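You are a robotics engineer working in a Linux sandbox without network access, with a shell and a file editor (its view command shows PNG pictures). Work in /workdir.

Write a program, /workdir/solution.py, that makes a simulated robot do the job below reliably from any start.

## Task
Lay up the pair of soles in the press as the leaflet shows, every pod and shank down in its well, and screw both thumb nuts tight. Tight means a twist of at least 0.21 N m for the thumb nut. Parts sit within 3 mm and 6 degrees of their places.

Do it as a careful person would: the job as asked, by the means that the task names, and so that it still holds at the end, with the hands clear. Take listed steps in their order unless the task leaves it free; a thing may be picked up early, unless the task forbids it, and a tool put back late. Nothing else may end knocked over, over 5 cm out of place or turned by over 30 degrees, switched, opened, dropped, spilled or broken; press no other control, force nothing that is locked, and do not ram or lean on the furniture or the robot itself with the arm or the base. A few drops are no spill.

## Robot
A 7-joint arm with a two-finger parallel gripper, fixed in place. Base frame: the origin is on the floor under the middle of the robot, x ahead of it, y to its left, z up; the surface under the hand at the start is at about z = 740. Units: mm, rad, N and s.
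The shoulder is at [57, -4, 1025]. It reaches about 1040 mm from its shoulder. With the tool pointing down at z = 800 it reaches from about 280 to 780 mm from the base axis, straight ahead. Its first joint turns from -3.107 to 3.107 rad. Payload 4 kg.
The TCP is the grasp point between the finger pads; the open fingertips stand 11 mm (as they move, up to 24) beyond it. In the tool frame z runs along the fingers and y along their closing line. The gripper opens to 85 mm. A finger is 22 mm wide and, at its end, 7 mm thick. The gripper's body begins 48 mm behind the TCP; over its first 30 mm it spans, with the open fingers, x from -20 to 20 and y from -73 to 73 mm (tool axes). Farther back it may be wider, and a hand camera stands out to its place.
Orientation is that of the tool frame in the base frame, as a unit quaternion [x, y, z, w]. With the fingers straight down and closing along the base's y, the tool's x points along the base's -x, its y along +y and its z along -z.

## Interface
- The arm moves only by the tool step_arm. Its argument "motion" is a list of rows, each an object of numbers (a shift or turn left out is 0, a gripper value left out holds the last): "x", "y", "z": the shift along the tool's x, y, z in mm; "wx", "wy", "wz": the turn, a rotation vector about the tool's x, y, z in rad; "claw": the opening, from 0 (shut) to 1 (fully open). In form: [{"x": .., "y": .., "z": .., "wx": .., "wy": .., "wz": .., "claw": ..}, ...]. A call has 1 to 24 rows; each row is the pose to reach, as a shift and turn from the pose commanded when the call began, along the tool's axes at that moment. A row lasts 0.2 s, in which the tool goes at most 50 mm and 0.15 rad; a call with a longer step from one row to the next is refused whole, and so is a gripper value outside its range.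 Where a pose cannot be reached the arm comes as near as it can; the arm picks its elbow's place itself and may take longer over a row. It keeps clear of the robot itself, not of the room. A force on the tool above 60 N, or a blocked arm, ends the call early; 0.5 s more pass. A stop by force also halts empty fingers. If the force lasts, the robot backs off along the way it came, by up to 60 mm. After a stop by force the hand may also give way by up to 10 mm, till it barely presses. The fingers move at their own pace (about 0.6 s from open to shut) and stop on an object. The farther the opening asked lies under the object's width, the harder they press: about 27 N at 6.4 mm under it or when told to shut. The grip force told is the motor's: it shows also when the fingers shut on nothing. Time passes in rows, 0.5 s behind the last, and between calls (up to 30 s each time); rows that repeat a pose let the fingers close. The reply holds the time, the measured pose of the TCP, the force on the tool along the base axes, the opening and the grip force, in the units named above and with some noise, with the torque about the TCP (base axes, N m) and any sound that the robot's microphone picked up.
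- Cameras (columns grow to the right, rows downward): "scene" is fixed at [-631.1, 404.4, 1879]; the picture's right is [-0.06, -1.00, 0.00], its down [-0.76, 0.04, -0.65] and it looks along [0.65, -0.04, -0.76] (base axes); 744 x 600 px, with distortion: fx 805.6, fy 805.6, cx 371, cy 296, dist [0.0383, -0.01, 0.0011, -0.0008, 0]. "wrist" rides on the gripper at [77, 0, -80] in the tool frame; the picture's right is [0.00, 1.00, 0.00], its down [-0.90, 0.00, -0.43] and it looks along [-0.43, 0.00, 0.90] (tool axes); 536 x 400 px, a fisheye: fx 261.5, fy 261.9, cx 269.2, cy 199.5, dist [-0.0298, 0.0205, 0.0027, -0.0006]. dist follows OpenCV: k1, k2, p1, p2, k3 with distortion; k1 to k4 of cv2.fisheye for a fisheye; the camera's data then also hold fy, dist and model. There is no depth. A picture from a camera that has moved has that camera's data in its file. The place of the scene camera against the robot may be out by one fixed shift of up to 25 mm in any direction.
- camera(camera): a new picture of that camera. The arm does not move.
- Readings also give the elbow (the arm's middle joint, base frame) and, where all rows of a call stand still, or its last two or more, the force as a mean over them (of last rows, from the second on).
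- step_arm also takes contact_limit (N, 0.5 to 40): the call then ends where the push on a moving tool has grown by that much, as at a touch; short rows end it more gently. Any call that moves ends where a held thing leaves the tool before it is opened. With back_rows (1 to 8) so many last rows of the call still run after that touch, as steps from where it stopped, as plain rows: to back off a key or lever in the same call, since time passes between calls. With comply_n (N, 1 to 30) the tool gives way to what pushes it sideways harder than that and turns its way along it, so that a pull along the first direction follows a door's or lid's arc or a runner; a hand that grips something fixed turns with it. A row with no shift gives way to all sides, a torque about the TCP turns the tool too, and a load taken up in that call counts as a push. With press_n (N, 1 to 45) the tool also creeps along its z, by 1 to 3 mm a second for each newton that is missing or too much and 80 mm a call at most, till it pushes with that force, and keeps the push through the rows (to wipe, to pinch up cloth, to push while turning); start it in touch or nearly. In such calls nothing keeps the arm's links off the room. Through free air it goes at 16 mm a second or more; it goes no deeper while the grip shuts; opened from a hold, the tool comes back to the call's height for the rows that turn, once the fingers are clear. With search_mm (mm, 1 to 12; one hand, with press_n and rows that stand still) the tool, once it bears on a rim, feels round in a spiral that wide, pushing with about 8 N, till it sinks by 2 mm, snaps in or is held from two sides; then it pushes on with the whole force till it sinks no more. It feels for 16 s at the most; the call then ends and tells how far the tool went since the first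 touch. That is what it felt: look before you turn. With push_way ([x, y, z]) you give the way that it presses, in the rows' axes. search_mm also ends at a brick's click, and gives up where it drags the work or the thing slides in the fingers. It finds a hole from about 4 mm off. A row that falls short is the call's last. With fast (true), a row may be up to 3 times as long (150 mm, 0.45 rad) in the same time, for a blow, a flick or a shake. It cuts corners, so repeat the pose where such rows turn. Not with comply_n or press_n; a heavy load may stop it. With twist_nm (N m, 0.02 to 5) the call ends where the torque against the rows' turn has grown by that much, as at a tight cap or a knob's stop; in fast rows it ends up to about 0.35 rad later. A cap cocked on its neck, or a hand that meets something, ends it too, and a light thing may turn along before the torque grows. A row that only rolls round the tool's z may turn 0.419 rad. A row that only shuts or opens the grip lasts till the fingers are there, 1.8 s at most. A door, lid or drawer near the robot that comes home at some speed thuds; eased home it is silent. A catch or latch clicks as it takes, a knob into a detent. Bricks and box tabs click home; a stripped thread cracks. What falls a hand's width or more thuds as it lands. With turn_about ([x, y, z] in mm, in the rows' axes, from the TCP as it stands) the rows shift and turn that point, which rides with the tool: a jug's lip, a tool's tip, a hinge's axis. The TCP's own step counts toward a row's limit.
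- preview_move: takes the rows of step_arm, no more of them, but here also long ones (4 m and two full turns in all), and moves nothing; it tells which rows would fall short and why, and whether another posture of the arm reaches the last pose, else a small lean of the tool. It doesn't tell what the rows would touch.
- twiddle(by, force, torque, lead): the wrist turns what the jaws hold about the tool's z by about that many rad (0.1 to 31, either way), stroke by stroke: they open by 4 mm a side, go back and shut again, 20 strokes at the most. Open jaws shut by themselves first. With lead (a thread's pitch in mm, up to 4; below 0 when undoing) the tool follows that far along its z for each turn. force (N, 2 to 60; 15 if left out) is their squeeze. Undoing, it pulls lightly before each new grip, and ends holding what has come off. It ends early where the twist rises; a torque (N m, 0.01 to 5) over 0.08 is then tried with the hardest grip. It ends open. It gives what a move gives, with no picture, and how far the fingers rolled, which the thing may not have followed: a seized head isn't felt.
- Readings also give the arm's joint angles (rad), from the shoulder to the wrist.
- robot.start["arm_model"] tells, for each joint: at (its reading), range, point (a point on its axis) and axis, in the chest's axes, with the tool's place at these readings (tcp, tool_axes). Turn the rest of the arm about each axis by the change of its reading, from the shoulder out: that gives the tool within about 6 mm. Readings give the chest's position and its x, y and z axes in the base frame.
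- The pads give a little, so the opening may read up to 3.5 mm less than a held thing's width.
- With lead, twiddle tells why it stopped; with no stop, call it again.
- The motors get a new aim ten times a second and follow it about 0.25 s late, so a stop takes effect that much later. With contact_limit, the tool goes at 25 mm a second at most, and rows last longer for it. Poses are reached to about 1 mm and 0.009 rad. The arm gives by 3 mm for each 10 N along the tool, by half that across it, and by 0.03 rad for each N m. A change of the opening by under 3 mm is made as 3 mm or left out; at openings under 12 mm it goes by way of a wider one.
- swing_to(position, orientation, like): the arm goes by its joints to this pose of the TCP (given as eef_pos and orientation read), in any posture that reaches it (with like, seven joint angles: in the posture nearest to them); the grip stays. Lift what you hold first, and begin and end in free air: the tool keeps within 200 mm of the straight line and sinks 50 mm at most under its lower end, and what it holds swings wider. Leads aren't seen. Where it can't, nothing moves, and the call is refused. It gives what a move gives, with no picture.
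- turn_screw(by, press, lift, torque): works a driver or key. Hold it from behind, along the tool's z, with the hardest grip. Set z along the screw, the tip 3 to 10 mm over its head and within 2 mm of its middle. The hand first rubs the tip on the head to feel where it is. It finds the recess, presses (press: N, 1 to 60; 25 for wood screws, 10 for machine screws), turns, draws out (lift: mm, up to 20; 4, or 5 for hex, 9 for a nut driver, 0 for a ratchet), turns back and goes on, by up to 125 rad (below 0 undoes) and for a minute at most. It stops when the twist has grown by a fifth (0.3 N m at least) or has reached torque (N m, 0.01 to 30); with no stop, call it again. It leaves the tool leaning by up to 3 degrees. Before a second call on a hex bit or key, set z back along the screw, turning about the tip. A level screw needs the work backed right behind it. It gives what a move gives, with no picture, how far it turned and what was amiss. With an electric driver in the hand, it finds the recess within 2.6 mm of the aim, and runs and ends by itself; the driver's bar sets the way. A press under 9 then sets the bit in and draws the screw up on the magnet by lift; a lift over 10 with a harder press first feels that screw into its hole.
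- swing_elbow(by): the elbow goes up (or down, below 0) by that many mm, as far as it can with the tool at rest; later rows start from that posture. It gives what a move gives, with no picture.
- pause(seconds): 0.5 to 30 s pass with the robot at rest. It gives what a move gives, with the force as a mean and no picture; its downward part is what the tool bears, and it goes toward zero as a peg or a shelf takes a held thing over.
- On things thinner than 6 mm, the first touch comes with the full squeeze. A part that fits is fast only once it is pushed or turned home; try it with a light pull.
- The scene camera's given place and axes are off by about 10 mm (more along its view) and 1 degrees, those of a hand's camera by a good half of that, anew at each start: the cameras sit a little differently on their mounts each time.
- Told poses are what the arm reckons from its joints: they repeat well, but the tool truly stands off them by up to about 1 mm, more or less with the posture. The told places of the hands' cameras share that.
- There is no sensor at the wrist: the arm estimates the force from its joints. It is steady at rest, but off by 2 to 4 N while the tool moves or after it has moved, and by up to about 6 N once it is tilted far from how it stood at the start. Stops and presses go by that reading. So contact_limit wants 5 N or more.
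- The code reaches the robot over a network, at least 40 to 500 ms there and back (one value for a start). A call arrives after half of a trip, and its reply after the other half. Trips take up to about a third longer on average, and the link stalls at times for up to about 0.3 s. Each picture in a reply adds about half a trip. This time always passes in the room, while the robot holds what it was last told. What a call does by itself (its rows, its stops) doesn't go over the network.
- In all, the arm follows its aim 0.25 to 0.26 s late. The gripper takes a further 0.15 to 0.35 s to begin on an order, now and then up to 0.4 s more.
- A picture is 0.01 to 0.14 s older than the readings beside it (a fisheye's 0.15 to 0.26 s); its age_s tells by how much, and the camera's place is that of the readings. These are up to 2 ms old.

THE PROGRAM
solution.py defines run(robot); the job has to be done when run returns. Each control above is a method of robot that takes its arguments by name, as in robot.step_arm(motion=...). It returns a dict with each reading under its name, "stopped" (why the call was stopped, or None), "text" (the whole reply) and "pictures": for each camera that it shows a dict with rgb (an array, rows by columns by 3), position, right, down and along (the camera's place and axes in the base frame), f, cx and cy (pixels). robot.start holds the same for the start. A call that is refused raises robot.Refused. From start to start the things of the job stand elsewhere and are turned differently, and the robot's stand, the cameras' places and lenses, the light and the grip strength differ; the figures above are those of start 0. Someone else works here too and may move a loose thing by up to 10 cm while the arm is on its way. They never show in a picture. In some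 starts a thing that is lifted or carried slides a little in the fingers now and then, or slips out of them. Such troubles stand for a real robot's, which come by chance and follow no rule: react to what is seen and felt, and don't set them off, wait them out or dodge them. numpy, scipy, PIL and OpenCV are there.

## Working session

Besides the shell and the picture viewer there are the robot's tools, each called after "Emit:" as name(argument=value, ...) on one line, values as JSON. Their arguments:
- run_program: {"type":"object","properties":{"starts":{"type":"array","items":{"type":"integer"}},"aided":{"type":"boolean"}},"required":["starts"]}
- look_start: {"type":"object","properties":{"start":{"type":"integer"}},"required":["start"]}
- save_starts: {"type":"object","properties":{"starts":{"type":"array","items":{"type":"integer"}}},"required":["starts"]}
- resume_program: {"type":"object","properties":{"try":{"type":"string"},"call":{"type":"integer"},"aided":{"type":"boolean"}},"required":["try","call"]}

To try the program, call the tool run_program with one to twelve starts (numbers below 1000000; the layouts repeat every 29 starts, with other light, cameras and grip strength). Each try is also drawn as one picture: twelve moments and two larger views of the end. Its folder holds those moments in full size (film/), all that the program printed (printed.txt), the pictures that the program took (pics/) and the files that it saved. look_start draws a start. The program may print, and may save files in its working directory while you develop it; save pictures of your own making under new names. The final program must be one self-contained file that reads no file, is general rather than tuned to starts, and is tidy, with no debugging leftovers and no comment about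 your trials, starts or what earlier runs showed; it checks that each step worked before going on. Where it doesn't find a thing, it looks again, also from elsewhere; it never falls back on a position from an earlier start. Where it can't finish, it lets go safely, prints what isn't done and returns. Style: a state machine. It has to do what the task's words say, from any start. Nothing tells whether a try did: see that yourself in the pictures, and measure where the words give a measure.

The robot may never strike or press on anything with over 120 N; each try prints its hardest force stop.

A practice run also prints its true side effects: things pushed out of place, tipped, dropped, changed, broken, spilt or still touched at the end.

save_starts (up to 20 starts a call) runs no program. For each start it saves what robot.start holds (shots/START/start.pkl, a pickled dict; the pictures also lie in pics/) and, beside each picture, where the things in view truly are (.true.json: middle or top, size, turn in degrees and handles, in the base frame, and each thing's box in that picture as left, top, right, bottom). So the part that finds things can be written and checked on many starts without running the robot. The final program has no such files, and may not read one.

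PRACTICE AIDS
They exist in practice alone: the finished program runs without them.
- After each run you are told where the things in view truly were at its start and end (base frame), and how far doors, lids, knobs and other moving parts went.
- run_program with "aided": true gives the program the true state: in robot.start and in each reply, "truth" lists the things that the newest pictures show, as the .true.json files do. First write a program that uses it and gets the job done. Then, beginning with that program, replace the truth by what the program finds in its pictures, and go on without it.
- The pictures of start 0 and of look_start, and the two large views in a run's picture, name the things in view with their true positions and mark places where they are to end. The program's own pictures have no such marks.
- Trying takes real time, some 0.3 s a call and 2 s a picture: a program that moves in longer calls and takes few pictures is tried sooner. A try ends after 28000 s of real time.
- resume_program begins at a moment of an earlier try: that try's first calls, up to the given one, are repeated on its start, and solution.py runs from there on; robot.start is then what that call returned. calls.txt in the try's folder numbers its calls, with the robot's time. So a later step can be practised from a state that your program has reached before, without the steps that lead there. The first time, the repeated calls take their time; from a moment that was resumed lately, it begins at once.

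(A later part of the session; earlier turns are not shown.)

```bash
cd /workdir && sed -n 330,760p solution.py
```

```text
        gain = angle * np.polyval(self.terms, angle ** 2) / radius
        return points[..., :2] * gain[..., None] * self.focal + self.centre

    def rays(self, uv):
        xy = (uv - self.centre) / self.focal
        angle = bent = np.linalg.norm(xy, axis=-1, keepdims=True) + 1e-12
        for _ in range(6):
            angle = bent / np.polyval(self.terms, angle ** 2)
        return np.concatenate([xy / bent * np.sin(angle), np.cos(angle)], axis=-1)


class View:
    """A white-balanced wrist picture with its pose and a mask of the pixels that nothing hides."""

    def __init__(self, picture, tool, mount, gap, white):
        self.lens = Fisheye(picture)
        self.tool = tool
        self.borders = {}
        self.T = tool @ mount
        self.rgb = (picture['rgb'] / white).astype(np.float32)
        logs = np.log(cv2.GaussianBlur(self.rgb, (0, 0), 0.7) + 6)
        self.a, self.b = logs[..., 0] - logs[..., 1], logs[..., 2] - logs[..., 1]
        self.light = np.log(self.rgb.mean(2) + 6)
        usual = cv2.medianBlur(np.clip(self.rgb.mean(2), 0, 255).astype(np.uint8), 61).astype(np.float32)
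        self.glare = np.clip(logs.min(2) - np.log(usual + 6) - 0.05, 0, 0.3)
        self.clear = np.zeros(self.light.shape, np.uint8)
        cv2.circle(self.clear, self.lens.centre.astype(int), int(self.lens.focal[0] * 1.07), 1, -1)
        self.clear[:3] = self.clear[-3:] = self.clear[:, :3] = self.clear[:, -3:] = 0
        for side in (1, -1):
            for half, profile in hand_blocks(gap):
                self.hide(apply(tool, [(x, side * y, z) for x in (-half, half) for y, z in profile]))

    def hide(self, corners):
        """Masks the convex body with these corners."""
        uv = self.pixels(np.linspace(corners[:, None], corners[None], 4).reshape(-1, 3))
        hull = cv2.convexHull(uv.round().astype(np.int32))
        cv2.fillConvexPoly(self.clear, hull, 0)
        cv2.polylines(self.clear, [hull], True, 0, 3)

    def pixels(self, points):
        return self.lens.project(apply(inv(self.T), points))

    def shows(self, points):
        uv = self.pixels(points)
        return sample(self.clear, uv.reshape(len(uv), -1, 2), cv2.INTER_NEAREST).reshape(uv.shape[:-1]) > 0

    def below(self, z):
        return flat(*self.T[:2, 3], z)

    def ground(self, uv, plane, height):
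        """Where the rays of these pixels meet a height above the plane, in its frame."""
        T = inv(plane) @ self.T
        rays = self.lens.rays(uv) @ T[:3, :3].T
        return T[:2, 3] + rays[:, :2] * (height - T[2, 3]) / np.minimum(rays[:, 2:], -1e-3)

    def tone(self, colour):
        """An image in which things of this colour are bright."""
        a, b = self.a, self.b
        if colour == 'blue':
            return 0.6 * (b - a)
        if colour == 'wood':
            return 1.5 * (a - b)
        if colour == 'yellow':
            return 1.5 * (1 - np.exp(b)) + self.glare
        if colour == 'red':
            return a - 0.3 * np.abs(b) + self.glare
        if colour == 'green':
            return -a - 0.6 * b + self.glare
        if colour == 'white':
            return self.light + np.where(b - a < 0.2, 3 * (b - a), 0.8 - (b - a))
        return -self.light

    def edge_pixels(self, colour):
        if colour not in self.borders:
            self.borders[colour] = self.find_edge_pixels(colour)
        return self.borders[colour]

    def find_edge_pixels(self, colour):
        """Pixels on the borders of a colour (or on printed lines), with outward directions and strengths up to 100."""
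        if colour == 'print':
            image = cv2.GaussianBlur(self.light, (0, 0), 0.8)
            xx, yy, xy = (cv2.Sobel(image, cv2.CV_32F, *order) / 4 for order in ((2, 0), (0, 2), (1, 1)))
            strength, angle = 1.5 * (xx + yy + np.hypot(xx - yy, 2 * xy)), np.arctan2(2 * xy, xx - yy) / 2
        else:
            image = cv2.GaussianBlur(self.tone(colour), (0, 0), 0.8)
            x, y = (cv2.Sobel(image, cv2.CV_32F, *order) / -8 for order in ((1, 0), (0, 1)))
            strength, angle = np.hypot(x, y), np.arctan2(y, x)
        out = np.dstack([np.cos(angle), np.sin(angle)])
        uv = np.dstack(np.indices(image.shape)[::-1]).astype(float)
        keep = (strength > 0.02) & (self.clear > 0)
        keep &= (strength >= sample(strength, uv + out)) & (strength >= sample(strength, uv - out))
        return uv[keep], out[keep], (100 * ramp(strength[keep], 0.0, 0.045)).astype(np.uint8)

    def colours(self, points):
        """(a, b, light) at those of the points that show; one row of NaN if none does."""
        uv = self.pixels(points)[self.shows(points)][None]
        if uv.size == 0:
            return np.full((1, 3), np.nan)
        return np.column_stack([sample(image, uv)[0] for image in (self.a, self.b, self.light)])


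@dataclass(eq=False)
class Edges:
    """For each point of a shape: where it lies, the edge found across it in the picture, and how far off that is."""
    points: np.ndarray
    uv: np.ndarray
    out: np.ndarray
    off: np.ndarray
    found: np.ndarray
    seen: np.ndarray

    def misses(self, lens, in_camera):
        return ((lens.project(apply(in_camera, self.points)) - self.uv) * self.out).sum(1)[self.found]


def trace(view, shape, T, reach):
    """Looks for the shape's edges within reach pixels of where the pose puts them."""
    in_camera = inv(view.T) @ T
    points = shape.points.copy()
    sight = np.linalg.inv(in_camera)[:3, 3] - points
    lower = ((sight * shape.normals).sum(1) > 0) == (sight[:, 2] > -shape.drop / 2)
    points[:, 2] -= shape.drop * lower
    outward = shape.normals + np.outer((shape.drop > 0) * (0.5 - lower), [0, 0, 1.0])
    uv, ahead, outside = (view.lens.project(apply(in_camera, points + step))
                          for step in (0, np.cross([0, 0, 1.0], shape.normals), outward))
    along = (ahead - uv) / np.linalg.norm(ahead - uv, axis=1)[:, None]
    out = np.c_[along[:, 1], -along[:, 0]]
    out *= np.sign(((outside - uv) * out).sum(1) + 1e-9)[:, None]
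    steps = np.arange(-np.ceil(reach) - 3, np.ceil(reach) + 3.1, 0.5)
    strip = uv[:, None] + out[:, None] * steps[:, None]

    def slope(image, order=1):
        profile = sum(sample(image, strip + k * along[:, None], cv2.INTER_CUBIC) for k in (-1, 0, 1)) / 3
        return gaussian_filter1d(profile, 1.7, axis=1, order=order)

    score = np.where((shape.sort == LINE)[:, None], 8 * slope(view.light, 2), 3 * slope(view.light))
    sharpness = score.copy()
    wall = shape.sort == WALL
    if wall.any():
        score[wall] = -2 * slope(view.tone(shape.colour))[wall]
        sharpness[wall] = np.linalg.norm(slope(view.rgb)[wall], axis=2)
    free = cv2.erode(sample(view.clear, strip, cv2.INTER_NEAREST), np.ones((1, 5), np.uint8)) > 0
    liking = np.minimum(score, 0.096 + 0.2 * score) * np.exp(-0.5 * (steps / reach) ** 2) * free
    liking[:, 1:-1] *= (score[:, 1:-1] >= score[:, :-2]) & (score[:, 1:-1] >= score[:, 2:])
    rows = np.arange(len(points))
    best = liking[:, 6:-6].argmax(1) + 6
    seen = free[:, len(steps) // 2]
    found = (score[rows, best] > 0.022) & (liking[rows, best] > 0) & seen
    brightening, window = slope(view.light), np.arange(-6, 6)
    nearest = np.where(wall & (brightening[rows, best - 2] < -0.03), -6, -3)
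    farthest = np.where(wall & (brightening[rows, best + 2] > 0.03), 5, 3)
    allowed = (nearest[:, None] <= window) & (window <= farthest[:, None])
    sharpest = window[np.where(allowed, sharpness[rows[:, None], best[:, None] + window], -1).argmax(1)]
    peaked = (nearest < sharpest) & (sharpest < farthest)
    rough, best = steps[best], best + sharpest * peaked
    low, mid, high = (np.where(peaked, sharpness[rows, best + k], score[rows, best + k]) for k in (-1, 0, 1))
    shift = steps[best] + 0.25 * np.clip((low - high) / np.minimum(low - 2 * mid + high, -1e-9), -1, 1)
    return Edges(points, uv + out * shift[:, None], out, np.minimum(np.abs(shift), np.abs(rough)), found, seen)


def settle(misses, z, scales):
    """Robust least squares on pixel misses, with a unit Gaussian prior on the unknowns z."""
    start = misses(z)
    J = np.array([(misses(z + 1e-4 * axis) - start) / 1e-4 for axis in np.eye(len(z))]).T
    for scale in scales:
        miss = misses(z)
        weight = (1 + (miss / scale) ** 2) ** -1.5
        z = z - np.linalg.solve(J.T @ (J * weight[:, None]) + np.eye(len(z)), J.T @ (weight * miss) + z)
    return z


@dataclass(eq=False)
class Fit:
    T: np.ndarray
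    seen: float
    match: float
    stretch: np.ndarray


def grade(views, shape, T):
    """The share of the shape that is in view, and the share of that which lies on edges."""
    traced = [trace(view, shape, T, 2) for view in views]
    seen = np.array([edges.seen for edges in traced])
    hits = np.array([edges.found & (edges.off < 1) for edges in traced])
    outline = shape.sort == shape.sort[0]
    return seen.mean(), max(hits.sum() / max(seen.sum(), 1), hits[:, outline].sum() / max(seen[:, outline].sum(), 1))


def fit(views, shape, guess, slack, reaches=(7, 4, 2.5, 2), stretch=(0, 0)):
    """Moves the shape onto its edges.

    The slack tells how freely it shifts along and turns about its own axes, and, if it has two more
    entries, how freely it stretches along x and y, as soft things do in the grip.
    """
    axes = np.eye(8)[:len(slack)] * np.array(slack)[:, None]
    axes = axes[axes.any(1)]

    def placed(z):
        step = z @ axes
        return guess @ nudge(step) @ np.diag([*(1 + step[6:] + stretch), 1, 1])

    z = np.zeros(len(axes))
    for reach in reaches:
        traced = [(view, trace(view, shape, placed(z), reach)) for view in views]

        def misses(z):
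            return np.concatenate([edges.misses(view.lens, inv(view.T) @ placed(z)) for view, edges in traced])

        z = settle(misses, z, np.geomspace(reach / 2, max(reach / 6, 0.4), 5))
    return Fit(guess @ nudge(z @ axes), *grade(views, shape, placed(z)), (z @ axes)[6:] + stretch)


def search(view, shape, plane, symmetry=1, count=6, span=480):
    """(score, pose) of where the shape, lying in the plane near its origin, agrees with the picture's edges."""
    size = np.abs(shape.points[:, :2]).max()
    cell = 4.0 if size > 60 else 2.0
    rim = int(size * 1.3 / cell) + 2
    n = int(2 * span / cell)
    corner = -span - rim * cell
    uv, out, strength = view.edge_pixels(shape.colour)
    votes = np.zeros((DIRECTIONS, n + 2 * rim, n + 2 * rim), np.uint8)
    top, foot = shape.points[0, 2], shape.points[0, 2] - shape.drop[0]
    on_top = view.ground(uv, plane, top)
    normals = (view.ground(uv + out[:, ::-1] * [0.5, -0.5], plane, top) - on_top)[:, ::-1] * [1, -1]
    facing = (((inv(plane) @ view.T)[:2, 3] - on_top) * normals).sum(1) > 0
    cells = ((view.ground(uv, plane, np.where(facing, foot, top)[:, None]) - corner) / cell).round().astype(int)
    bins = (np.arctan2(normals[:, 1], normals[:, 0]) / (2 * np.pi) * DIRECTIONS).round().astype(int)
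    inside = ((cells >= 0) & (cells < n + 2 * rim)).all(1)
    for turn in (0, DIRECTIONS // 2) if shape.colour == 'print' else (0,):
        np.maximum.at(votes, ((bins[inside] + turn) % DIRECTIONS, *cells[inside].T), strength[inside])
    votes = np.maximum(votes, maximum_filter(votes, 3, mode='wrap') // 5 * 4)
    grid = np.dstack([*np.indices(votes.shape[1:]) * cell + corner, np.full(votes.shape[1:], top)])
    votes[:, ~view.shows(apply(plane, grid))] = 35
    chosen = np.flatnonzero(shape.sort == shape.sort[0])
    chosen = chosen[::max(1, len(chosen) // 44)]
    best, best_yaw = np.zeros((n, n), np.uint16), np.zeros((n, n))
    for yaw in np.arange(0, 2 * np.pi / symmetry, 1.4 * cell / size) if symmetry else [0.0]:
        offsets = (shape.points[chosen] @ rotz(yaw).T / cell).round().astype(int) + rim
        ways = (np.arctan2(shape.normals[chosen, 1], shape.normals[chosen, 0]) + yaw) / (2 * np.pi) * DIRECTIONS
        total = np.zeros((n, n), np.uint16)
        for (i, j, _), way in zip(offsets, ways.round().astype(int) % DIRECTIONS):
            total += votes[way, i:i + n, j:j + n]
        best_yaw[total > best] = yaw
        np.maximum(best, total, out=best)
    guesses = []
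    while len(guesses) < count and best.max() > 50 * len(chosen):
        i, j = np.unravel_index(best.argmax(), best.shape)
        guesses.append((int(best.max()), plane @ flat(i * cell - span, j * cell - span, 0, best_yaw[i, j])))
        best[max(i - 5, 0):i + 6, max(j - 5, 0):j + 7] = 0
    return guesses


def has_colour(view, kind, side, T):
    """Whether what lies just inside the outline has the colour of this kind of part."""
    points, normals = (array * [1, side] for array in kind.outline)
    a, b, light = np.median(view.colours(apply(T, at_height(points - 4 * normals, kind.wall[0]))), axis=0)
    around = np.median(view.colours(apply(T, at_height(points + 10 * normals, 0)))[:, 2])
    return {'dark': abs(a) < 0.12 and -0.08 < b < 0.3 and light < around - 0.03,
            'dark or brass': abs(a) < 0.14 and -0.3 < b < 0.3 and light < around - 0.03,
            'white': abs(a) < 0.1 and 0.01 < b < 0.25 and light > around - 0.05,
            'blue': b - a > 0.45,
            'wood': 0.05 < a < 0.32 and -0.45 < b < -0.08,
            'yellow': b < -0.1 and -0.1 < a < -0.45 * b,
            'red': a > 0.14 and abs(b) < 0.6 * a,
            'green': a < -0.1 and b < 0.03}[kind.colour]


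def spill(view, kind, T):
    """The share of a pod's outline beyond which its colour goes on."""
    points, normals = kind.outline
    inside = np.median(view.colours(apply(T, at_height(points - 4 * normals, kind.wall[0]))), axis=0)[:2]
    outside = view.colours(apply(T, at_height(points + 9 * normals, 5)))[:, :2]
    return np.mean(np.linalg.norm(outside - inside, axis=1) < 0.5 * np.linalg.norm(inside))


def on_table(view, kind, side, T):
    """Whether bare table shows round the outline."""
    points, normals = (array * [1, side] for array in kind.outline)
    around = view.colours(apply(T, at_height(points + 10 * normals, 0)))
    return np.mean(np.hypot(around[:, 0], around[:, 1]) < 0.055) > 0.35


def locate(view, kind, side, guess, marked=False, reaches=(5, 3, 2)):
    """The fit of a part that lies close to the guess and in the same plane."""
    found = fit([view], kind.shape(side, marked), guess, (30, 30, 0, 0, 0, 0.5 * (not kind.round)), reaches)
    return replace(found, match=found.match - spill(view, kind, found.T)) if kind in PODS else found


def confirm(view, part):
    """The fit of a part that still lies where it was seen, or None."""
    found = locate(view, part.kind, part.side, part.T, True, (7, 4, 2.5, 2))
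    least = 0.45 if (part.kind.round or part.astray) and has_colour(view, part.kind, part.side, found.T) else 0.7
    return found if found.seen > 0.4 and found.match > least and apart(found.T, part.T) < 8 else None


def fills_well(view, kind, place):
    """Whether the midsole's blue is covered all over the middle of a well."""
    colours = view.colours(apply(place, at_height(np.vstack([kind.outline[0] * share for share in (0.3, 0.65)]), 10)))
    return np.mean(colours[:, 1] < 0.45) > 0.85


def hub_beyond(view, T):
    """Whether a nut that was taken to lie at T has its brass hub on the other side."""
    here, beyond = (np.mean(view.colours(apply(T, at_height(circle(0, 0, 7, 24)[0], z)))[:, 1] < -0.5) for z in (2.5, 17))
    return beyond > max(here, 0.25)


def spot(view, kind, side, span=480):
    """The fits of all parts of a kind that lie on the table in this view, best first."""
    guesses = search(view, kind.shape(side, marked=False), view.below(TABLE), kind.symmetry, 4 if kind.sided else 12, span)
    fits = [locate(view, kind, side, guess) for _, guess in guesses]
    seen, match = (0.65, 0.84) if kind.sided else (0.88, 0.75)
    fits = [f for f in fits if f.seen >= seen and f.match > match
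            and has_colour(view, kind, side, f.T) and on_table(view, kind, side, f.T)]
    fits.sort(key=lambda f: -f.match)
    return [f for k, f in enumerate(fits) if all(apart(f.T, better.T) > kind.size for better in fits[:k])]


def refit(views, kind, side, guess, reaches=(4, 2.5, 2)):
    """The fit of a part at any height and slant; it counts as level, or as on the table, where that fits as well."""
    shape, spin = kind.shape(side, marked=kind.size > 60), 0.2 * (not kind.round)
    best = fit(views, shape, guess, (15, 15, 15, 0.2, 0.2, spin), reaches)
    x, y, z = apply(best.T, [0, 0, kind.height / 2]) - [0, 0, kind.height / 2]
    if lean_of(best.T) * kind.size < 10:
        level = flat(x, y, TABLE if z < TABLE + 3 else z, yaw_of(best.T))
        found = fit(views, shape, level, (15, 15, 15 * (z >= TABLE + 3), 0, 0, spin), (2.5, 2))
        best = found if found.match > best.match - 0.06 else best
    return best


def spot_astray(views, kind, side, near, span):
    """The fits of parts of a kind that lie near a pose at any height and slant, best first."""
    shape, small = kind.shape(side, marked=False), kind.size < 60
    rings = [(0, 1), (0.28, 6), (0.56, 10), (0.85, 12)] + [(1.2, 12), (np.pi / 2, 12)] * small
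    planes = [pose(rotv([tilt * np.cos(way), tilt * np.sin(way), 0]), (*near[:2, 3], z))
              for z in np.arange(TABLE + 10, PLATE + STUD_TOP, 24)
              for tilt, count in rings for way in np.arange(count) * 2 * np.pi / count]
    slack, fits = (15, 15, 15, 0.2, 0.2, 0.2 * (not kind.round)), []
    for view in views:
        guesses = [guess for plane in planes
                   for guess in search(view, shape, plane, kind.symmetry, 5 if small else 2, span)]
        for guess in [near] + [guess for _, guess in sorted(guesses, key=lambda guess: -guess[0])[:40]]:
            first = fit([view], shape, guess, slack, (7, 4))
            if first.match > 0.5 and has_colour(view, kind, side, first.T):
                fits.append(refit(views, kind, side, first.T, (12, 9, 6, 4, 2.5, 2)))
    fits = [found for found in fits if found.seen > 0.5 and found.match > 0.55
            and apply(found.T, body_points(kind, side))[:, 2].min() > TABLE - 7
            and any(has_colour(view, kind, side, found.T) for view in views)]
    return sorted(fits, key=lambda found: -found.match)


def calibrate(views, mount, press):
    """Finds where the camera truly sits on the hand, and the press, from views of the printed outlines.

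    The views are put right; the third result is the match of the one that agrees least.
    """
    slack = np.r_[[10] * 3, [0.02] * 3, 30, 30, 0.1, np.tile([0.15] * 3 + [0.0003] * 3, len(views))]

    def poses(z):
        x = z * slack
        return mount @ nudge(x[:6]), press @ flat(x[6], x[7], 0, x[8]), x[9:].reshape(-1, 6)

    def misses(z):
        camera, plate, errors = poses(z)
        return np.concatenate([edges.misses(view.lens, inv(view.tool @ nudge(error) @ camera) @ plate)
                               for view, edges, error in zip(views, traced, errors)])

    z = np.zeros(len(slack))
    for _ in range(2):
        fits = [fit([view], PRINT, poses(z)[1], (20, 20, 15, 0.03, 0.03, 0.05), (20, 12, 7, 4, 2.5, 2)) for view in views]
        traced = [trace(view, PRINT, found.T, 2) for view, found in zip(views, fits)]
        for scales in ((30, 10, 5), (3, 1.5, 1), (0.7, 0.5, 0.5)):
            z = settle(misses, z, scales)
        for view in views:
            view.T = view.tool @ poses(z)[0]
    return *poses(z)[:2], min(grade([view], PRINT, poses(z)[1])[1] for view in views)


# ---------------------------------------------------------------- the arm

BASE_AXIS = np.array([60.0, 0.0])
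SHOULDER = np.array([60.0, 0.0, 1025.0])
UPPER_ARM, FOREARM, WRIST_TO_TCP = 421.0, 314.5, 309.5
FULL_BEND = -0.33
STROKE = 85.0
TOUCHED = 'as was asked'
FELL_SHORT = 'the arm fell short'
POSE_NOISE = np.diag([0.45] * 3 + [0.003] * 3) ** 2


class Setback(Exception):
    """A move did not work out; the text tells what was seen or felt."""


def polar(T):
    """A tool pose as radius and azimuth round the base axis, height, roll against the azimuth, tilt and lean."""
    x, y = T[:2, 3] - BASE_AXIS
    azimuth = np.arctan2(y, x)
    heading, pitch, lean = Rotation.from_matrix(T[:3, :3] @ FLIP).as_euler('ZYX')
    return np.array([np.hypot(x, y), azimuth, T[2, 3], wrap(heading - azimuth), -pitch, lean])


def from_polar(radius, azimuth, z, roll, tilt, lean=0.0):
    x, y = BASE_AXIS + radius * np.array([np.cos(azimuth), np.sin(azimuth)])
    return pose(down(azimuth + roll, tilt, lean), (x, y, z))


def wrist_bend(T):
    """The tool's axis as the forearm has it when the elbow is up: its shares along the forearm and downward from it."""
    line = apply(T, [0, 0, -WRIST_TO_TCP]) - SHOULDER
    level, length = np.hypot(*line[:2]), np.linalg.norm(line)
    corner = np.arccos(np.clip((FOREARM ** 2 + length ** 2 - UPPER_ARM ** 2) / (2 * FOREARM * length), -1, 1))
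    return rotz(corner - np.arctan2(line[2], level))[:2, :2] @ [T[:2, 2] @ line[:2] / level, T[2, 2]] * [1, -1]


def in_reach(T, spare=0, rise=0):
    """Whether the arm gets to this pose, and so much higher or farther back, with so much to spare."""
    wrists = apply(T, [[0, 0, -WRIST_TO_TCP]] * 2 + [[0, 0, -WRIST_TO_TCP - rise]]) + np.outer([0, 1, 0], [0, 0, rise])
    lengths = np.linalg.norm(wrists - SHOULDER, axis=1)
    return 255 + spare < lengths.min() and lengths.max() < 718 - spare and wrist_bend(raised(T, rise))[0] > FULL_BEND


def unbent(stop):
    """A polar stop with only as much of its tilt and lean as the wrist allows."""
    stops = (stop * [1, 1, 1, 1, share, share] for share in np.linspace(1, 0, 21))
    return next((stop for stop in stops if wrist_bend(from_polar(*stop))[0] > FULL_BEND), stop)


def eased(count):
    """Shares of a way that start and end gently and never step by more than 1 / count."""
    n = int(np.ceil(count)) + 3
```

```bash
cd /workdir && sed -n 760,1200p solution.py
```

```text
    n = int(np.ceil(count)) + 3
    speeds = np.minimum(np.minimum(np.arange(1, n + 1), np.arange(n, 0, -1)), 2.5)
    return np.cumsum(speeds) / speeds.sum()


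def mileage(stops):
    """How far along their path these polar stops lie; a turn counts as 300 mm a radian."""
    radius, azimuth, z, roll, tilt, lean = np.diff(stops, axis=0).T
    shift = np.linalg.norm([radius, azimuth * stops[1:, 0], z], axis=0)
    turn = 300 * np.linalg.norm([azimuth + roll, tilt, lean], axis=0)
    return np.r_[0, np.cumsum(np.maximum(shift, turn) + 1e-9)]


def resample(stops, shares):
    miles = mileage(stops)
    return np.column_stack([np.interp(shares * miles[-1], miles, column) for column in stops.T])


def sweep(legs, step):
    """Poses along legs of polar stops, slowing down between the legs."""
    stops = [resample(leg, eased(mileage(leg)[-1] / step)) for leg in legs if mileage(leg)[-1] > 0.5]
    return [from_polar(*stop) for stop in np.vstack([*stops, legs[-1][-1]])]


class Arm:
    """Drives the robot by poses in the base frame and keeps its latest readings.

    Rows count from the commanded pose, which is not told: a Kalman filter estimates it as the aim.
    """

    def __init__(self, robot):
        self.robot, self.model = robot, robot.start['arm_model']
        self.settle(robot.start)

    def read(self, reply):
        self.T = pose(Rotation.from_quat(reply['orientation']).as_matrix(), reply['eef_pos'])
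        self.gap = reply['finger_gap']
        self.joints = np.array(reply['joint angles'])
        self.stopped = reply.get('stopped')

    def settle(self, reply):
        """Takes the measured pose as the aim, after a call that left the commanded one unknown."""
        self.read(reply)
        self.aim, self.doubt = self.T.copy(), 2 * POSE_NOISE

    def move_aim(self, T):
        back = inv(T) @ self.aim
        R = back[:3, :3]
        carry = np.block([[R, np.cross(back[:3, 3], R, axis=0)], [np.zeros((3, 3)), R]])
        self.aim, self.doubt = T.copy(), carry @ self.doubt @ carry.T + 0.01 * POSE_NOISE

    def send(self, poses, gap=None, **options):
        """One call of step_arm; True if the tool got to the last pose."""
        rows = [dict(zip(('x', 'y', 'z', 'wx', 'wy', 'wz'), step_of(inv(self.aim) @ T).tolist())) for T in poses]
        if gap is not None:
            rows[0]['claw'] = float(np.clip(gap / STROKE, 0, 1))
        reply = self.robot.step_arm(motion=rows, **options)
        self.read(reply)
        miss = step_of(inv(poses[-1]) @ self.T)
        if self.stopped and TOUCHED in self.stopped:
            way = poses[-1][:3, 3] - self.aim[:3, 3]
            share = (self.T[:3, 3] - self.aim[:3, 3]) @ way / (way @ way)
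            self.move_aim(self.aim @ nudge(share * step_of(inv(self.aim) @ poses[-1])))
            self.doubt += 0.3 * POSE_NOISE
            return False
        if self.stopped or np.linalg.norm(miss[:3]) > 7 or np.linalg.norm(miss[3:]) > 0.04:
            self.settle(reply)
            return False
        self.move_aim(poses[-1])
        return True

    def refine_aim(self):
        """Draws the aim toward the measured pose; for use in free air."""
        gain = self.doubt @ np.linalg.inv(self.doubt + POSE_NOISE)
        self.aim = self.aim @ nudge(gain @ step_of(inv(self.aim) @ self.T))
        self.doubt = self.doubt - gain @ self.doubt

    def follow(self, poses, gap=None):
        """Runs through the poses in free air."""
        for first in range(0, len(poses), 24):
            rows = poses[first:first + 24]
            there = self.send(rows, None if first else gap)
            if not there and (self.stopped or apart(self.T, rows[-1]) > 20 or not self.send(self.straight(rows[-1], 35))):
                raise Setback(self.stopped or FELL_SHORT)
        self.refine_aim()

    def straight(self, T, step):
        shift, turn = T[:3, 3] - self.aim[:3, 3], logr(self.aim[:3, :3].T @ T[:3, :3])
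        shares = eased(max(np.linalg.norm(shift) / step, np.linalg.norm(turn) / 0.12))
        return [pose(self.aim[:3, :3] @ rotv(turn * share), self.aim[:3, 3] + shift * share) for share in shares]

    def line(self, T, gap=None):
        self.follow(self.straight(T, 35) + [T], gap)

    def rise(self, by, gap=None):
        """Goes straight up by so much, or as far as the arm reaches."""
        poses = [raised(self.aim, height) for height in np.linspace(by, min(by, 20), 10)]
        self.line(next((T for T in poses if in_reach(T, -4)), poses[-1]), gap)

    def feel(self, T, limit=7.0, step=4.0):
        """Moves slowly toward T and stops at a touch; True if there was one."""
        step = max(step, np.linalg.norm(T[:3, 3] - self.aim[:3, 3]) / 20)
        there = self.send(self.straight(T, step), contact_limit=limit)
        if self.stopped and TOUCHED not in self.stopped:
            raise Setback(self.stopped)
        return not there

    def feel_round(self, radius):
        """Presses down lightly in a spiral until what is held sinks in."""
        way = (self.aim[:3, :3].T @ [0, 0, -1.0]).tolist()
        self.settle(self.robot.step_arm(motion=[{}, {}], press_n=8, search_mm=radius, push_way=way))
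        self.doubt *= 100

    def twiddle(self, by, torque):
        """Screws on what lies between the jaws; returns the angle turned and the twist that stopped it, if any."""
        reply = self.robot.twiddle(by=by, lead=PITCH, torque=torque)
        self.settle(reply)
        slipped = re.search(r'slip, at about (\d+\.\d+) N m', self.stopped or '')
        if self.stopped and not slipped and 'twist' not in self.stopped:
            raise Setback(self.stopped)
        return reply['fingers rolled'], float(slipped[1]) if slipped else torque * bool(self.stopped)

    def ends(self, T):
        """The aim and T in polar form, with rolls between which the wrist's range lets it turn."""
        start, end = polar(self.aim), polar(T)
        start[3] = self.joints[6] + wrap(start[3] - self.joints[6])
        if abs(end[3] - start[3]) > np.pi and abs(end[3]) > np.pi - 0.1:
            end[3] -= 2 * np.pi * np.sign(end[3])
        return start, end

    def twisted(self):
        """Whether the shoulder, the elbow or the wrist has gone round to where the joints soon come to their ends."""
        return self.joints[1] < -0.5 or abs(self.joints[2]) > 1.8 or abs(self.joints[4]) > 1.6 or self.joints[5] < 0

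    def tool_at(self, joints):
        model, T = self.model, flat(0, 0, SHOULDER[2])
        for point, axis, turn in zip(np.array(model['point']), np.array(model['axis']), joints - model['at']):
            T = T @ pose(rotv(axis * turn), point) @ flat(*-point)
        return T @ pose(np.transpose(model['tool_axes']), model['tcp'])

    def unwind(self):
        """Goes high over the table and swings into the usual posture, a little at a time."""
        azimuth = polar(self.T)[1]
        high = from_polar(470, azimuth, 1150, 0, 0)[:3, 3]
        for stop in (raised(self.aim, high[2] - self.aim[2, 3]), pose(self.aim[:3, :3], high)):
            self.send(self.straight(stop, 35))
        for joints in np.linspace(self.joints, [azimuth, 0.2, 0, 1.4, 0, 1.2, 0], 7)[1:]:
            T = self.tool_at(joints)
            if T[2, 3] < 1050:
                raise Setback(FELL_SHORT)
            orientation = Rotation.from_matrix(T[:3, :3]).as_quat().tolist()
            with suppress(self.robot.Refused):
                self.settle(self.robot.swing_to(position=T[:3, 3].tolist(), orientation=orientation, like=joints.tolist()))

    def grip(self, gap):
        self.send([self.aim], gap)


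# ---------------------------------------------------------------- planning

SHUT_BY = 7.0
SOLE_GRIPS = [(-15, 6.4, 0, 52, 0), (-28, 5.3, 0.1, 54, 0.6), (-6, 6.8, 0, 56, 0.6), (-45, 3.5, 0.1, 59, 2),
              (54, -0.6, -0.28, 75, 2), (-69, 1.3, 0.05, 61, 2.5)]


@dataclass(eq=False)
class Grip:
    """The tool's pose in a part's frame, the width between the pads and the opening to come in with.

    A final grip suits putting the part into the press; the others only serve to bring it nearer.
    """
    T: np.ndarray
    width: float
    opening: float
    final: bool
    cost: float


def make_grips(x, y, z, headings, tilts, width, final=False, cost=0.0, aside=0.0):
    """Grips whose pads are centred on (x, y), or so far aside of it, with their lowest corner at height z."""
    tip = tip_reach(width)
    for heading in headings:
        for tilt in tilts:
            R = down(heading, tilt)
            middle = R @ [aside - 11 * np.sign(tilt) * ramp(abs(tilt), 0.18, 0.8), 0, tip]
            T = pose(R, (x - middle[0], y - middle[1], z - R[2, 2] * tip + 11 * abs(R[2, 0])))
            for room, extra in ((14, 0.0), (7, 0.5)):
                yield Grip(T, width, min(width + room, STROKE), final, cost + extra + 0.5 * abs(tilt))


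@cache
def grips(kind, side):
    both, across = (0, np.pi), (np.pi / 2, -np.pi / 2)
    tilts = np.radians([-20, -10, 0, 10, 20, 30, 40, 50, 58])
    if kind.round:
        around, width = np.radians(np.arange(0, 360, 15)), 2 * kind.size
        found = [*make_grips(0, 0, 6.5 if kind is NUT else 4.0, around, [0], width, final=True),
                 *make_grips(0, 0, 1.5, around, tilts, width),
                 *make_grips(0, 0, 5.0, around, tilts[2:], width, cost=1.0),
                 *(grip for aside in (-6, 6) for grip in make_grips(0, 0, 2.5, around, [0], width, cost=0.4, aside=aside))]
        for tilt in tilts[2:] if kind is NUT else []:
            found += [replace(grip, T=UPTURNED @ grip.T)
                      for grip in make_grips(0, 0, 1.5, around, [tilt], width, cost=6 + 12 * (tilts[-1] - tilt))]
    elif kind is SHANK:
        found = [*make_grips(0, 0, 4.0, both, [0], 18, final=True), *make_grips(0, 0, 1.5, across, tilts, 60),
                 *(grip for aside in (-9, -5, 5, 9)
                   for grip in make_grips(0, 0, 1.5, across, [0], 60, cost=0.4, aside=aside))]
        for x, z in product((0, -14, 14, -27, 27), (1.5, 5.0)):
            found += make_grips(x, 0, z, both, tilts, 18, cost=abs(x) / 30 + z / 5)
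    elif kind is BAR:
        found = [*make_grips(24, 0, 2.0, [0], [0], 28, final=True), *make_grips(-24, 0, 2.0, [np.pi], [0], 28, final=True),
                 *(grip for x in range(-60, 61, 20) for grip in make_grips(x, 0, 1.5, both, tilts, 28, cost=abs(x) / 20))]
    elif kind is BOARD:
        x, y, length, width = HANDLE
        found = [*make_grips(x + 6, side * y, 12, [0], [0], width, final=True),
                 *make_grips(x + 6, side * y, 10.5, both, tilts, width),
                 *make_grips(x, side * y, 10.5, across, tilts, length, cost=0.3)]
    else:
        z = 1.5 if kind is OUTSOLE else 4.0
        found = [*make_grips(-22, side * 5.8, z, [0], [0.18], 52, final=True)]
        for x, y, turn, width, cost in SOLE_GRIPS:
            found += make_grips(x, side * y, 1.5, side * turn + np.array(both), tilts, width, cost=cost)
        if kind is MIDSOLE:
            for turn in np.radians(np.arange(-60, 61, 20)):
                x, y = np.array(HEEL_WELL) - 26 * np.array([np.cos(turn), np.sin(turn)])
                headings = side * turn + np.array(across)
                found += make_grips(x, side * y, 8.5, headings, tilts, 13, cost=3.0)
    return found


def letting_go(held):
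    """The tool's pose over a spot at which it sets a part down; a nut held hub up is tipped so as to fall upright."""
    if held[2, 2] < 0:
        return inv(held)
    return pose(down(0, -0.77), (0, 0, NUT.size + 4)) @ flat(*-apply(held, [0, 0, KNOB_MIDDLE]))


@cache
def hand_points(gap):
    """Points all over the gripper, its camera and the wrist, in the tool frame."""
    points = []
    for half, profile in hand_blocks(gap):
        rim = np.linspace(profile, np.roll(profile, 1, axis=0), 7).reshape(-1, 2)
        points += [(x, side * y, z) for x in np.linspace(-half, half, 6) for y, z in rim for side in (1, -1)]
    points += [(x, y, z) for x, y in circle(0, 0, 47, 30)[0] for z in range(-260, -79, 20)]
    points += [(x, y, z) for x in range(45, 106, 6) for y in range(-30, 31, 6) for z in (-64, -120)]
    return np.array(points)


def awkwardness(T):
    roll = abs(polar(T)[3])
    return 0.3 * roll + 1.5 * ramp(roll, 2.5, 3.0) + 3 * ramp(-wrist_bend(T)[1], -0.3, 0.2)


class Terrain:
    """Heights of all that stands on the table, grown sideways by a margin, on a millimetre grid."""
    CORNER, SIZE = np.array([-500, -900]), (1800, 1050)

    def __init__(self, press, leaflet, parts, margin):
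        self.to_press = inv(press)
        self.heights = np.full(self.SIZE, TABLE, np.float32)
        self.paint(press, PLATE_OUTLINE, 0)
        for k in range(10):
            self.paint(leaflet, rectangle(140 + 7.5 * k, 0, 300 - 15 * k, LEAFLET_WIDTH + 20, 2, 2, 0), 32 * (k + 1))
        for part in sorted(parts, key=lambda part: part.T[2, 3]):
            for curve, height in [(part.kind.outline, part.kind.height), *part.kind.relief]:
                self.paint(part.T, curve, height, part.side)
        for side in (LEFT, RIGHT):
            for pin in PINS:
                self.paint(press, circle(*pin, 3.8, 12), PIN_TOP, side)
            self.paint(press, circle(STUD_X, STUD_Y, 4.2, 12), STUD_TOP, side)
        self.heights = cv2.dilate(self.heights, cv2.getStructuringElement(cv2.MORPH_ELLIPSE, (2 * margin + 1,) * 2))

    def cells(self, points):
        return (apply(self.to_press, points)[:, :2] - self.CORNER).round().astype(np.int32)

    def paint(self, T, curve, height, side=LEFT):
        rim = apply(T, at_height(curve[0] * [1, side], height))
        cells = self.cells(rim)
        corner = cells.min(0)
        inside = cv2.fillPoly(np.zeros(np.ptp(cells, axis=0)[::-1] + 1, np.uint8), [cells - corner], 1)
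        x, y = np.clip(np.argwhere(inside.T) + corner, 0, np.array(self.SIZE[::-1]) - 1).T
        plane = np.linalg.lstsq(np.c_[cells, np.ones(len(cells))], rim[:, 2], rcond=None)[0]
        self.heights[y, x] = np.minimum(plane[0] * x + plane[1] * y + plane[2], rim[:, 2].max())

    def headroom(self, T, points):
        """How far the lowest of these points, placed at T, lies above what is under it."""
        placed = apply(T, points)
        x, y = np.clip(self.cells(placed), 0, np.array(self.SIZE[::-1]) - 1).T
        return (placed[:, 2] - self.heights[y, x]).min()


class Planner:
    """Chooses grips and places at which the arm reaches and the hand touches nothing."""

    def __init__(self, press, leaflet, parts):
        self.tight, self.roomy, self.wide = (Terrain(press, leaflet, parts, margin) for margin in (2, 5, 14))

    def cost(self, tool, opening, spare=0, rise=100):
        points = hand_points(round(opening))
        if not in_reach(tool, spare, rise) or self.tight.headroom(tool, points) < 0.2:
            return np.inf
        return awkwardness(tool) + (self.roomy.headroom(tool, points) < 0.2)

    def lies_free(self, part):
        """Whether the part lies on the table with nothing under it."""
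        return not part.astray and self.tight.headroom(part.T, 0.97 * body_points(part.kind, part.side)) > -0.5

    def ranked(self, kind, side, T, final):
        """The usable grips on a part at T, the best first."""
        costs = {grip: grip.cost + self.cost(T @ grip.T, grip.opening) + np.abs(polar(T @ grip.T)[4:]) @ (1.5, 4)
                 for grip in grips(kind, side) if grip.final == final}
        return sorted((grip for grip in costs if costs[grip] < np.inf), key=costs.get)

    def staging(self, part, grip, held, table, last=True):
        """A free place on the table to set a part down at; None if there is none.

        It is one where a final grip suits the part if this is to be the last halt, else one well nearer to the robot.
        """
        body = body_points(part.kind, part.side)
        finals = [final for final in grips(part.kind, part.side) if final.final]
        release = letting_go(held)
        heading = heading_of(part.T @ inv(held)) - heading_of(release)
        spots = [(np.hypot(*(xy - part.T[:2, 3])) + 100 * abs(turn), *xy, heading + turn)
                 for xy in table.spots for turn in np.radians(np.arange(-180, 180, 15))]
        if not last:
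            farthest = np.inf if part.astray else polar(part.T)[0] - 25
            spots = [(0.2 * cost + abs(radius - 500), x, y, yaw) for cost, x, y, yaw in spots
                     if (radius := np.hypot(*([x, y] - BASE_AXIS))) < farthest]
        demands = (self.wide, 15, 0.6), (self.roomy, 5, 1.0), (self.roomy, 0, 1.7), (self.roomy, 0, np.inf)
        for terrain, spare, limit in demands:
            for _, x, y, yaw in sorted(spots):
                spot = flat(x, y, TABLE, yaw)
                tool = spot @ release
                if (terrain.headroom(spot, body) > -0.5 and in_reach(tool, rise=100)
                        and table.holds(apply(spot, body[:len(body) // 3:6]))
                        and (not last or any(self.cost(spot @ final.T, final.opening, spare) < limit for final in finals))
                        and self.cost(tool, grip.opening) < limit + 0.4):
                    return spot
        return None


class Table:
    """The part of the table's top that is known for sure: the hull of all that was seen lying on it."""

    def __init__(self, points):
        self.hull = cv2.convexHull(points[:, :2].astype(np.float32))
        grid = np.mgrid[-700:800:25, -700:800:25].reshape(2, -1).T
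        self.spots = [xy for xy in grid if 330 < np.linalg.norm(xy - BASE_AXIS) < 760 and self.holds([xy])]

    def inset(self, point):
        """How far inside the point lies."""
        return cv2.pointPolygonTest(self.hull, (float(point[0]), float(point[1])), True)

    def holds(self, points):
        return all(self.inset(point) >= 0 for point in points)


def bowed(start, end, press=None, x=None):
    """Polar stops 10 mm apart from start to end, on a way that bows out to this x of the press frame if one is given."""
    t = np.linspace(0, np.pi, 300)
    shares = (1 - np.sign(np.cos(t)) * np.abs(np.cos(t)) ** 0.6) / 2
    stops = start + np.outer(shares, end - start)
    if x is not None:
        a, b = (apply(inv(press), from_polar(*stop)[:3, 3]) for stop in (start, end))
        way = a + np.outer(shares, b - a)
        way[:, 0] += (x - way[:, 0]) * np.abs(np.sin(t)) ** 0.6
        ahead, left = (apply(press, way)[:, :2] - BASE_AXIS).T
        stops[:, 0], stops[:, 1] = np.hypot(ahead, left), np.arctan2(left, ahead)
    stops = resample(stops, np.linspace(0, 1, int(mileage(stops)[-1] / 10) + 2))
    return np.array([unbent(stop) for stop in stops])


def route(terrain, start, end, points, headroom, table=None):
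    """Legs that lead up, across and down with these points of the hand just over the terrain.

    Low ways well inside the table are preferred to short ones, so that what slips out of the fingers does not fall far.
    """
    best, least = None, np.inf
    for x in (None, -170, -140, -90, -40, 40, 90):
        stops = bowed(start, end, inv(terrain.to_press), x)
        miles, poses = mileage(stops), [from_polar(*stop) for stop in stops]
        needs = stops[:, 2] + headroom - [terrain.headroom(T, points) for T in poses]
        slopes = needs - 0.8 * np.maximum(np.abs(miles[:, None] - miles) - 20, 0)
        unhindered = (slopes.max(1) <= stops[:, 2]).all()
        stops[:, 2] = np.maximum(stops[:, 2], slopes.max(1))
        whole = np.vstack([start, stops, end])
        cost = np.diff(mileage(whole)) @ (1 + ((whole[1:, 2] - min(start[2], end[2])) / 30) ** 2)
        if table:
            cost += 8 * np.diff(miles) @ [1 - ramp(table.inset(T[:3, 3]), 0, 50) for T in poses[1:]]
        if cost < least and (x is None or all(in_reach(from_polar(*stop)) for stop in stops[2:-2:2])):
            best, least = [whole[:2], stops, whole[-2:]], cost
        if unhindered:
            break
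    return best


# ---------------------------------------------------------------- the job

PATIENCE = 9
SNUG, TIGHT, PROOF, ENOUGH = 0.06, 0.3, 0.255, 0.235
STATIONS = [[(-60, -340), (-240, -340), (-250, 0), (-240, 340), (-60, 340)],
            [(-170, 500), (-200, 170), (-200, -170), (-170, -500)],
            [(40, -480), (20, -220), (20, 220), (40, 480)]]


class Job:
    """The state machine: each state is a method that returns the next one, or raises a Setback."""

    def __init__(self, robot):
        self.robot = robot
        self.arm = Arm(robot)
        self.told_mount = inv(self.arm.T) @ camera_pose(robot.start['pictures']['wrist'])
        self.mount = self.told_mount
        self.white = np.ones(3)
        self.press = self.leaflet = self.table = None
        self.todo = leaflet_steps()
        self.loose, self.placed, self.setbacks = [], [], []
        self.part = self.grip = self.held = self.stretch = self.turn = None
        self.attempts, self.views = 0, []
        self.nut_holds = {}
        self.twists = [(RIGHT, SNUG), (LEFT, TIGHT), (RIGHT, TIGHT), (LEFT, PROOF), (RIGHT, PROOF), (LEFT, PROOF)]

    def work(self, state=None):
        state = state or self.find_press
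        while state:
            try:
                state = state()
            except (Setback, self.robot.Refused) as setback:
                self.setbacks.append(str(setback))
                state = self.recover if len(self.setbacks) < PATIENCE else self.give_up

    # seeing

    def look(self, balance=False):
        picture = self.robot.camera(camera='wrist')['pictures']['wrist']
        if balance:
            self.white = table_colour(picture)
        view = View(picture, camera_pose(picture) @ inv(self.told_mount), self.mount, self.arm.gap, self.white)
        return view
```

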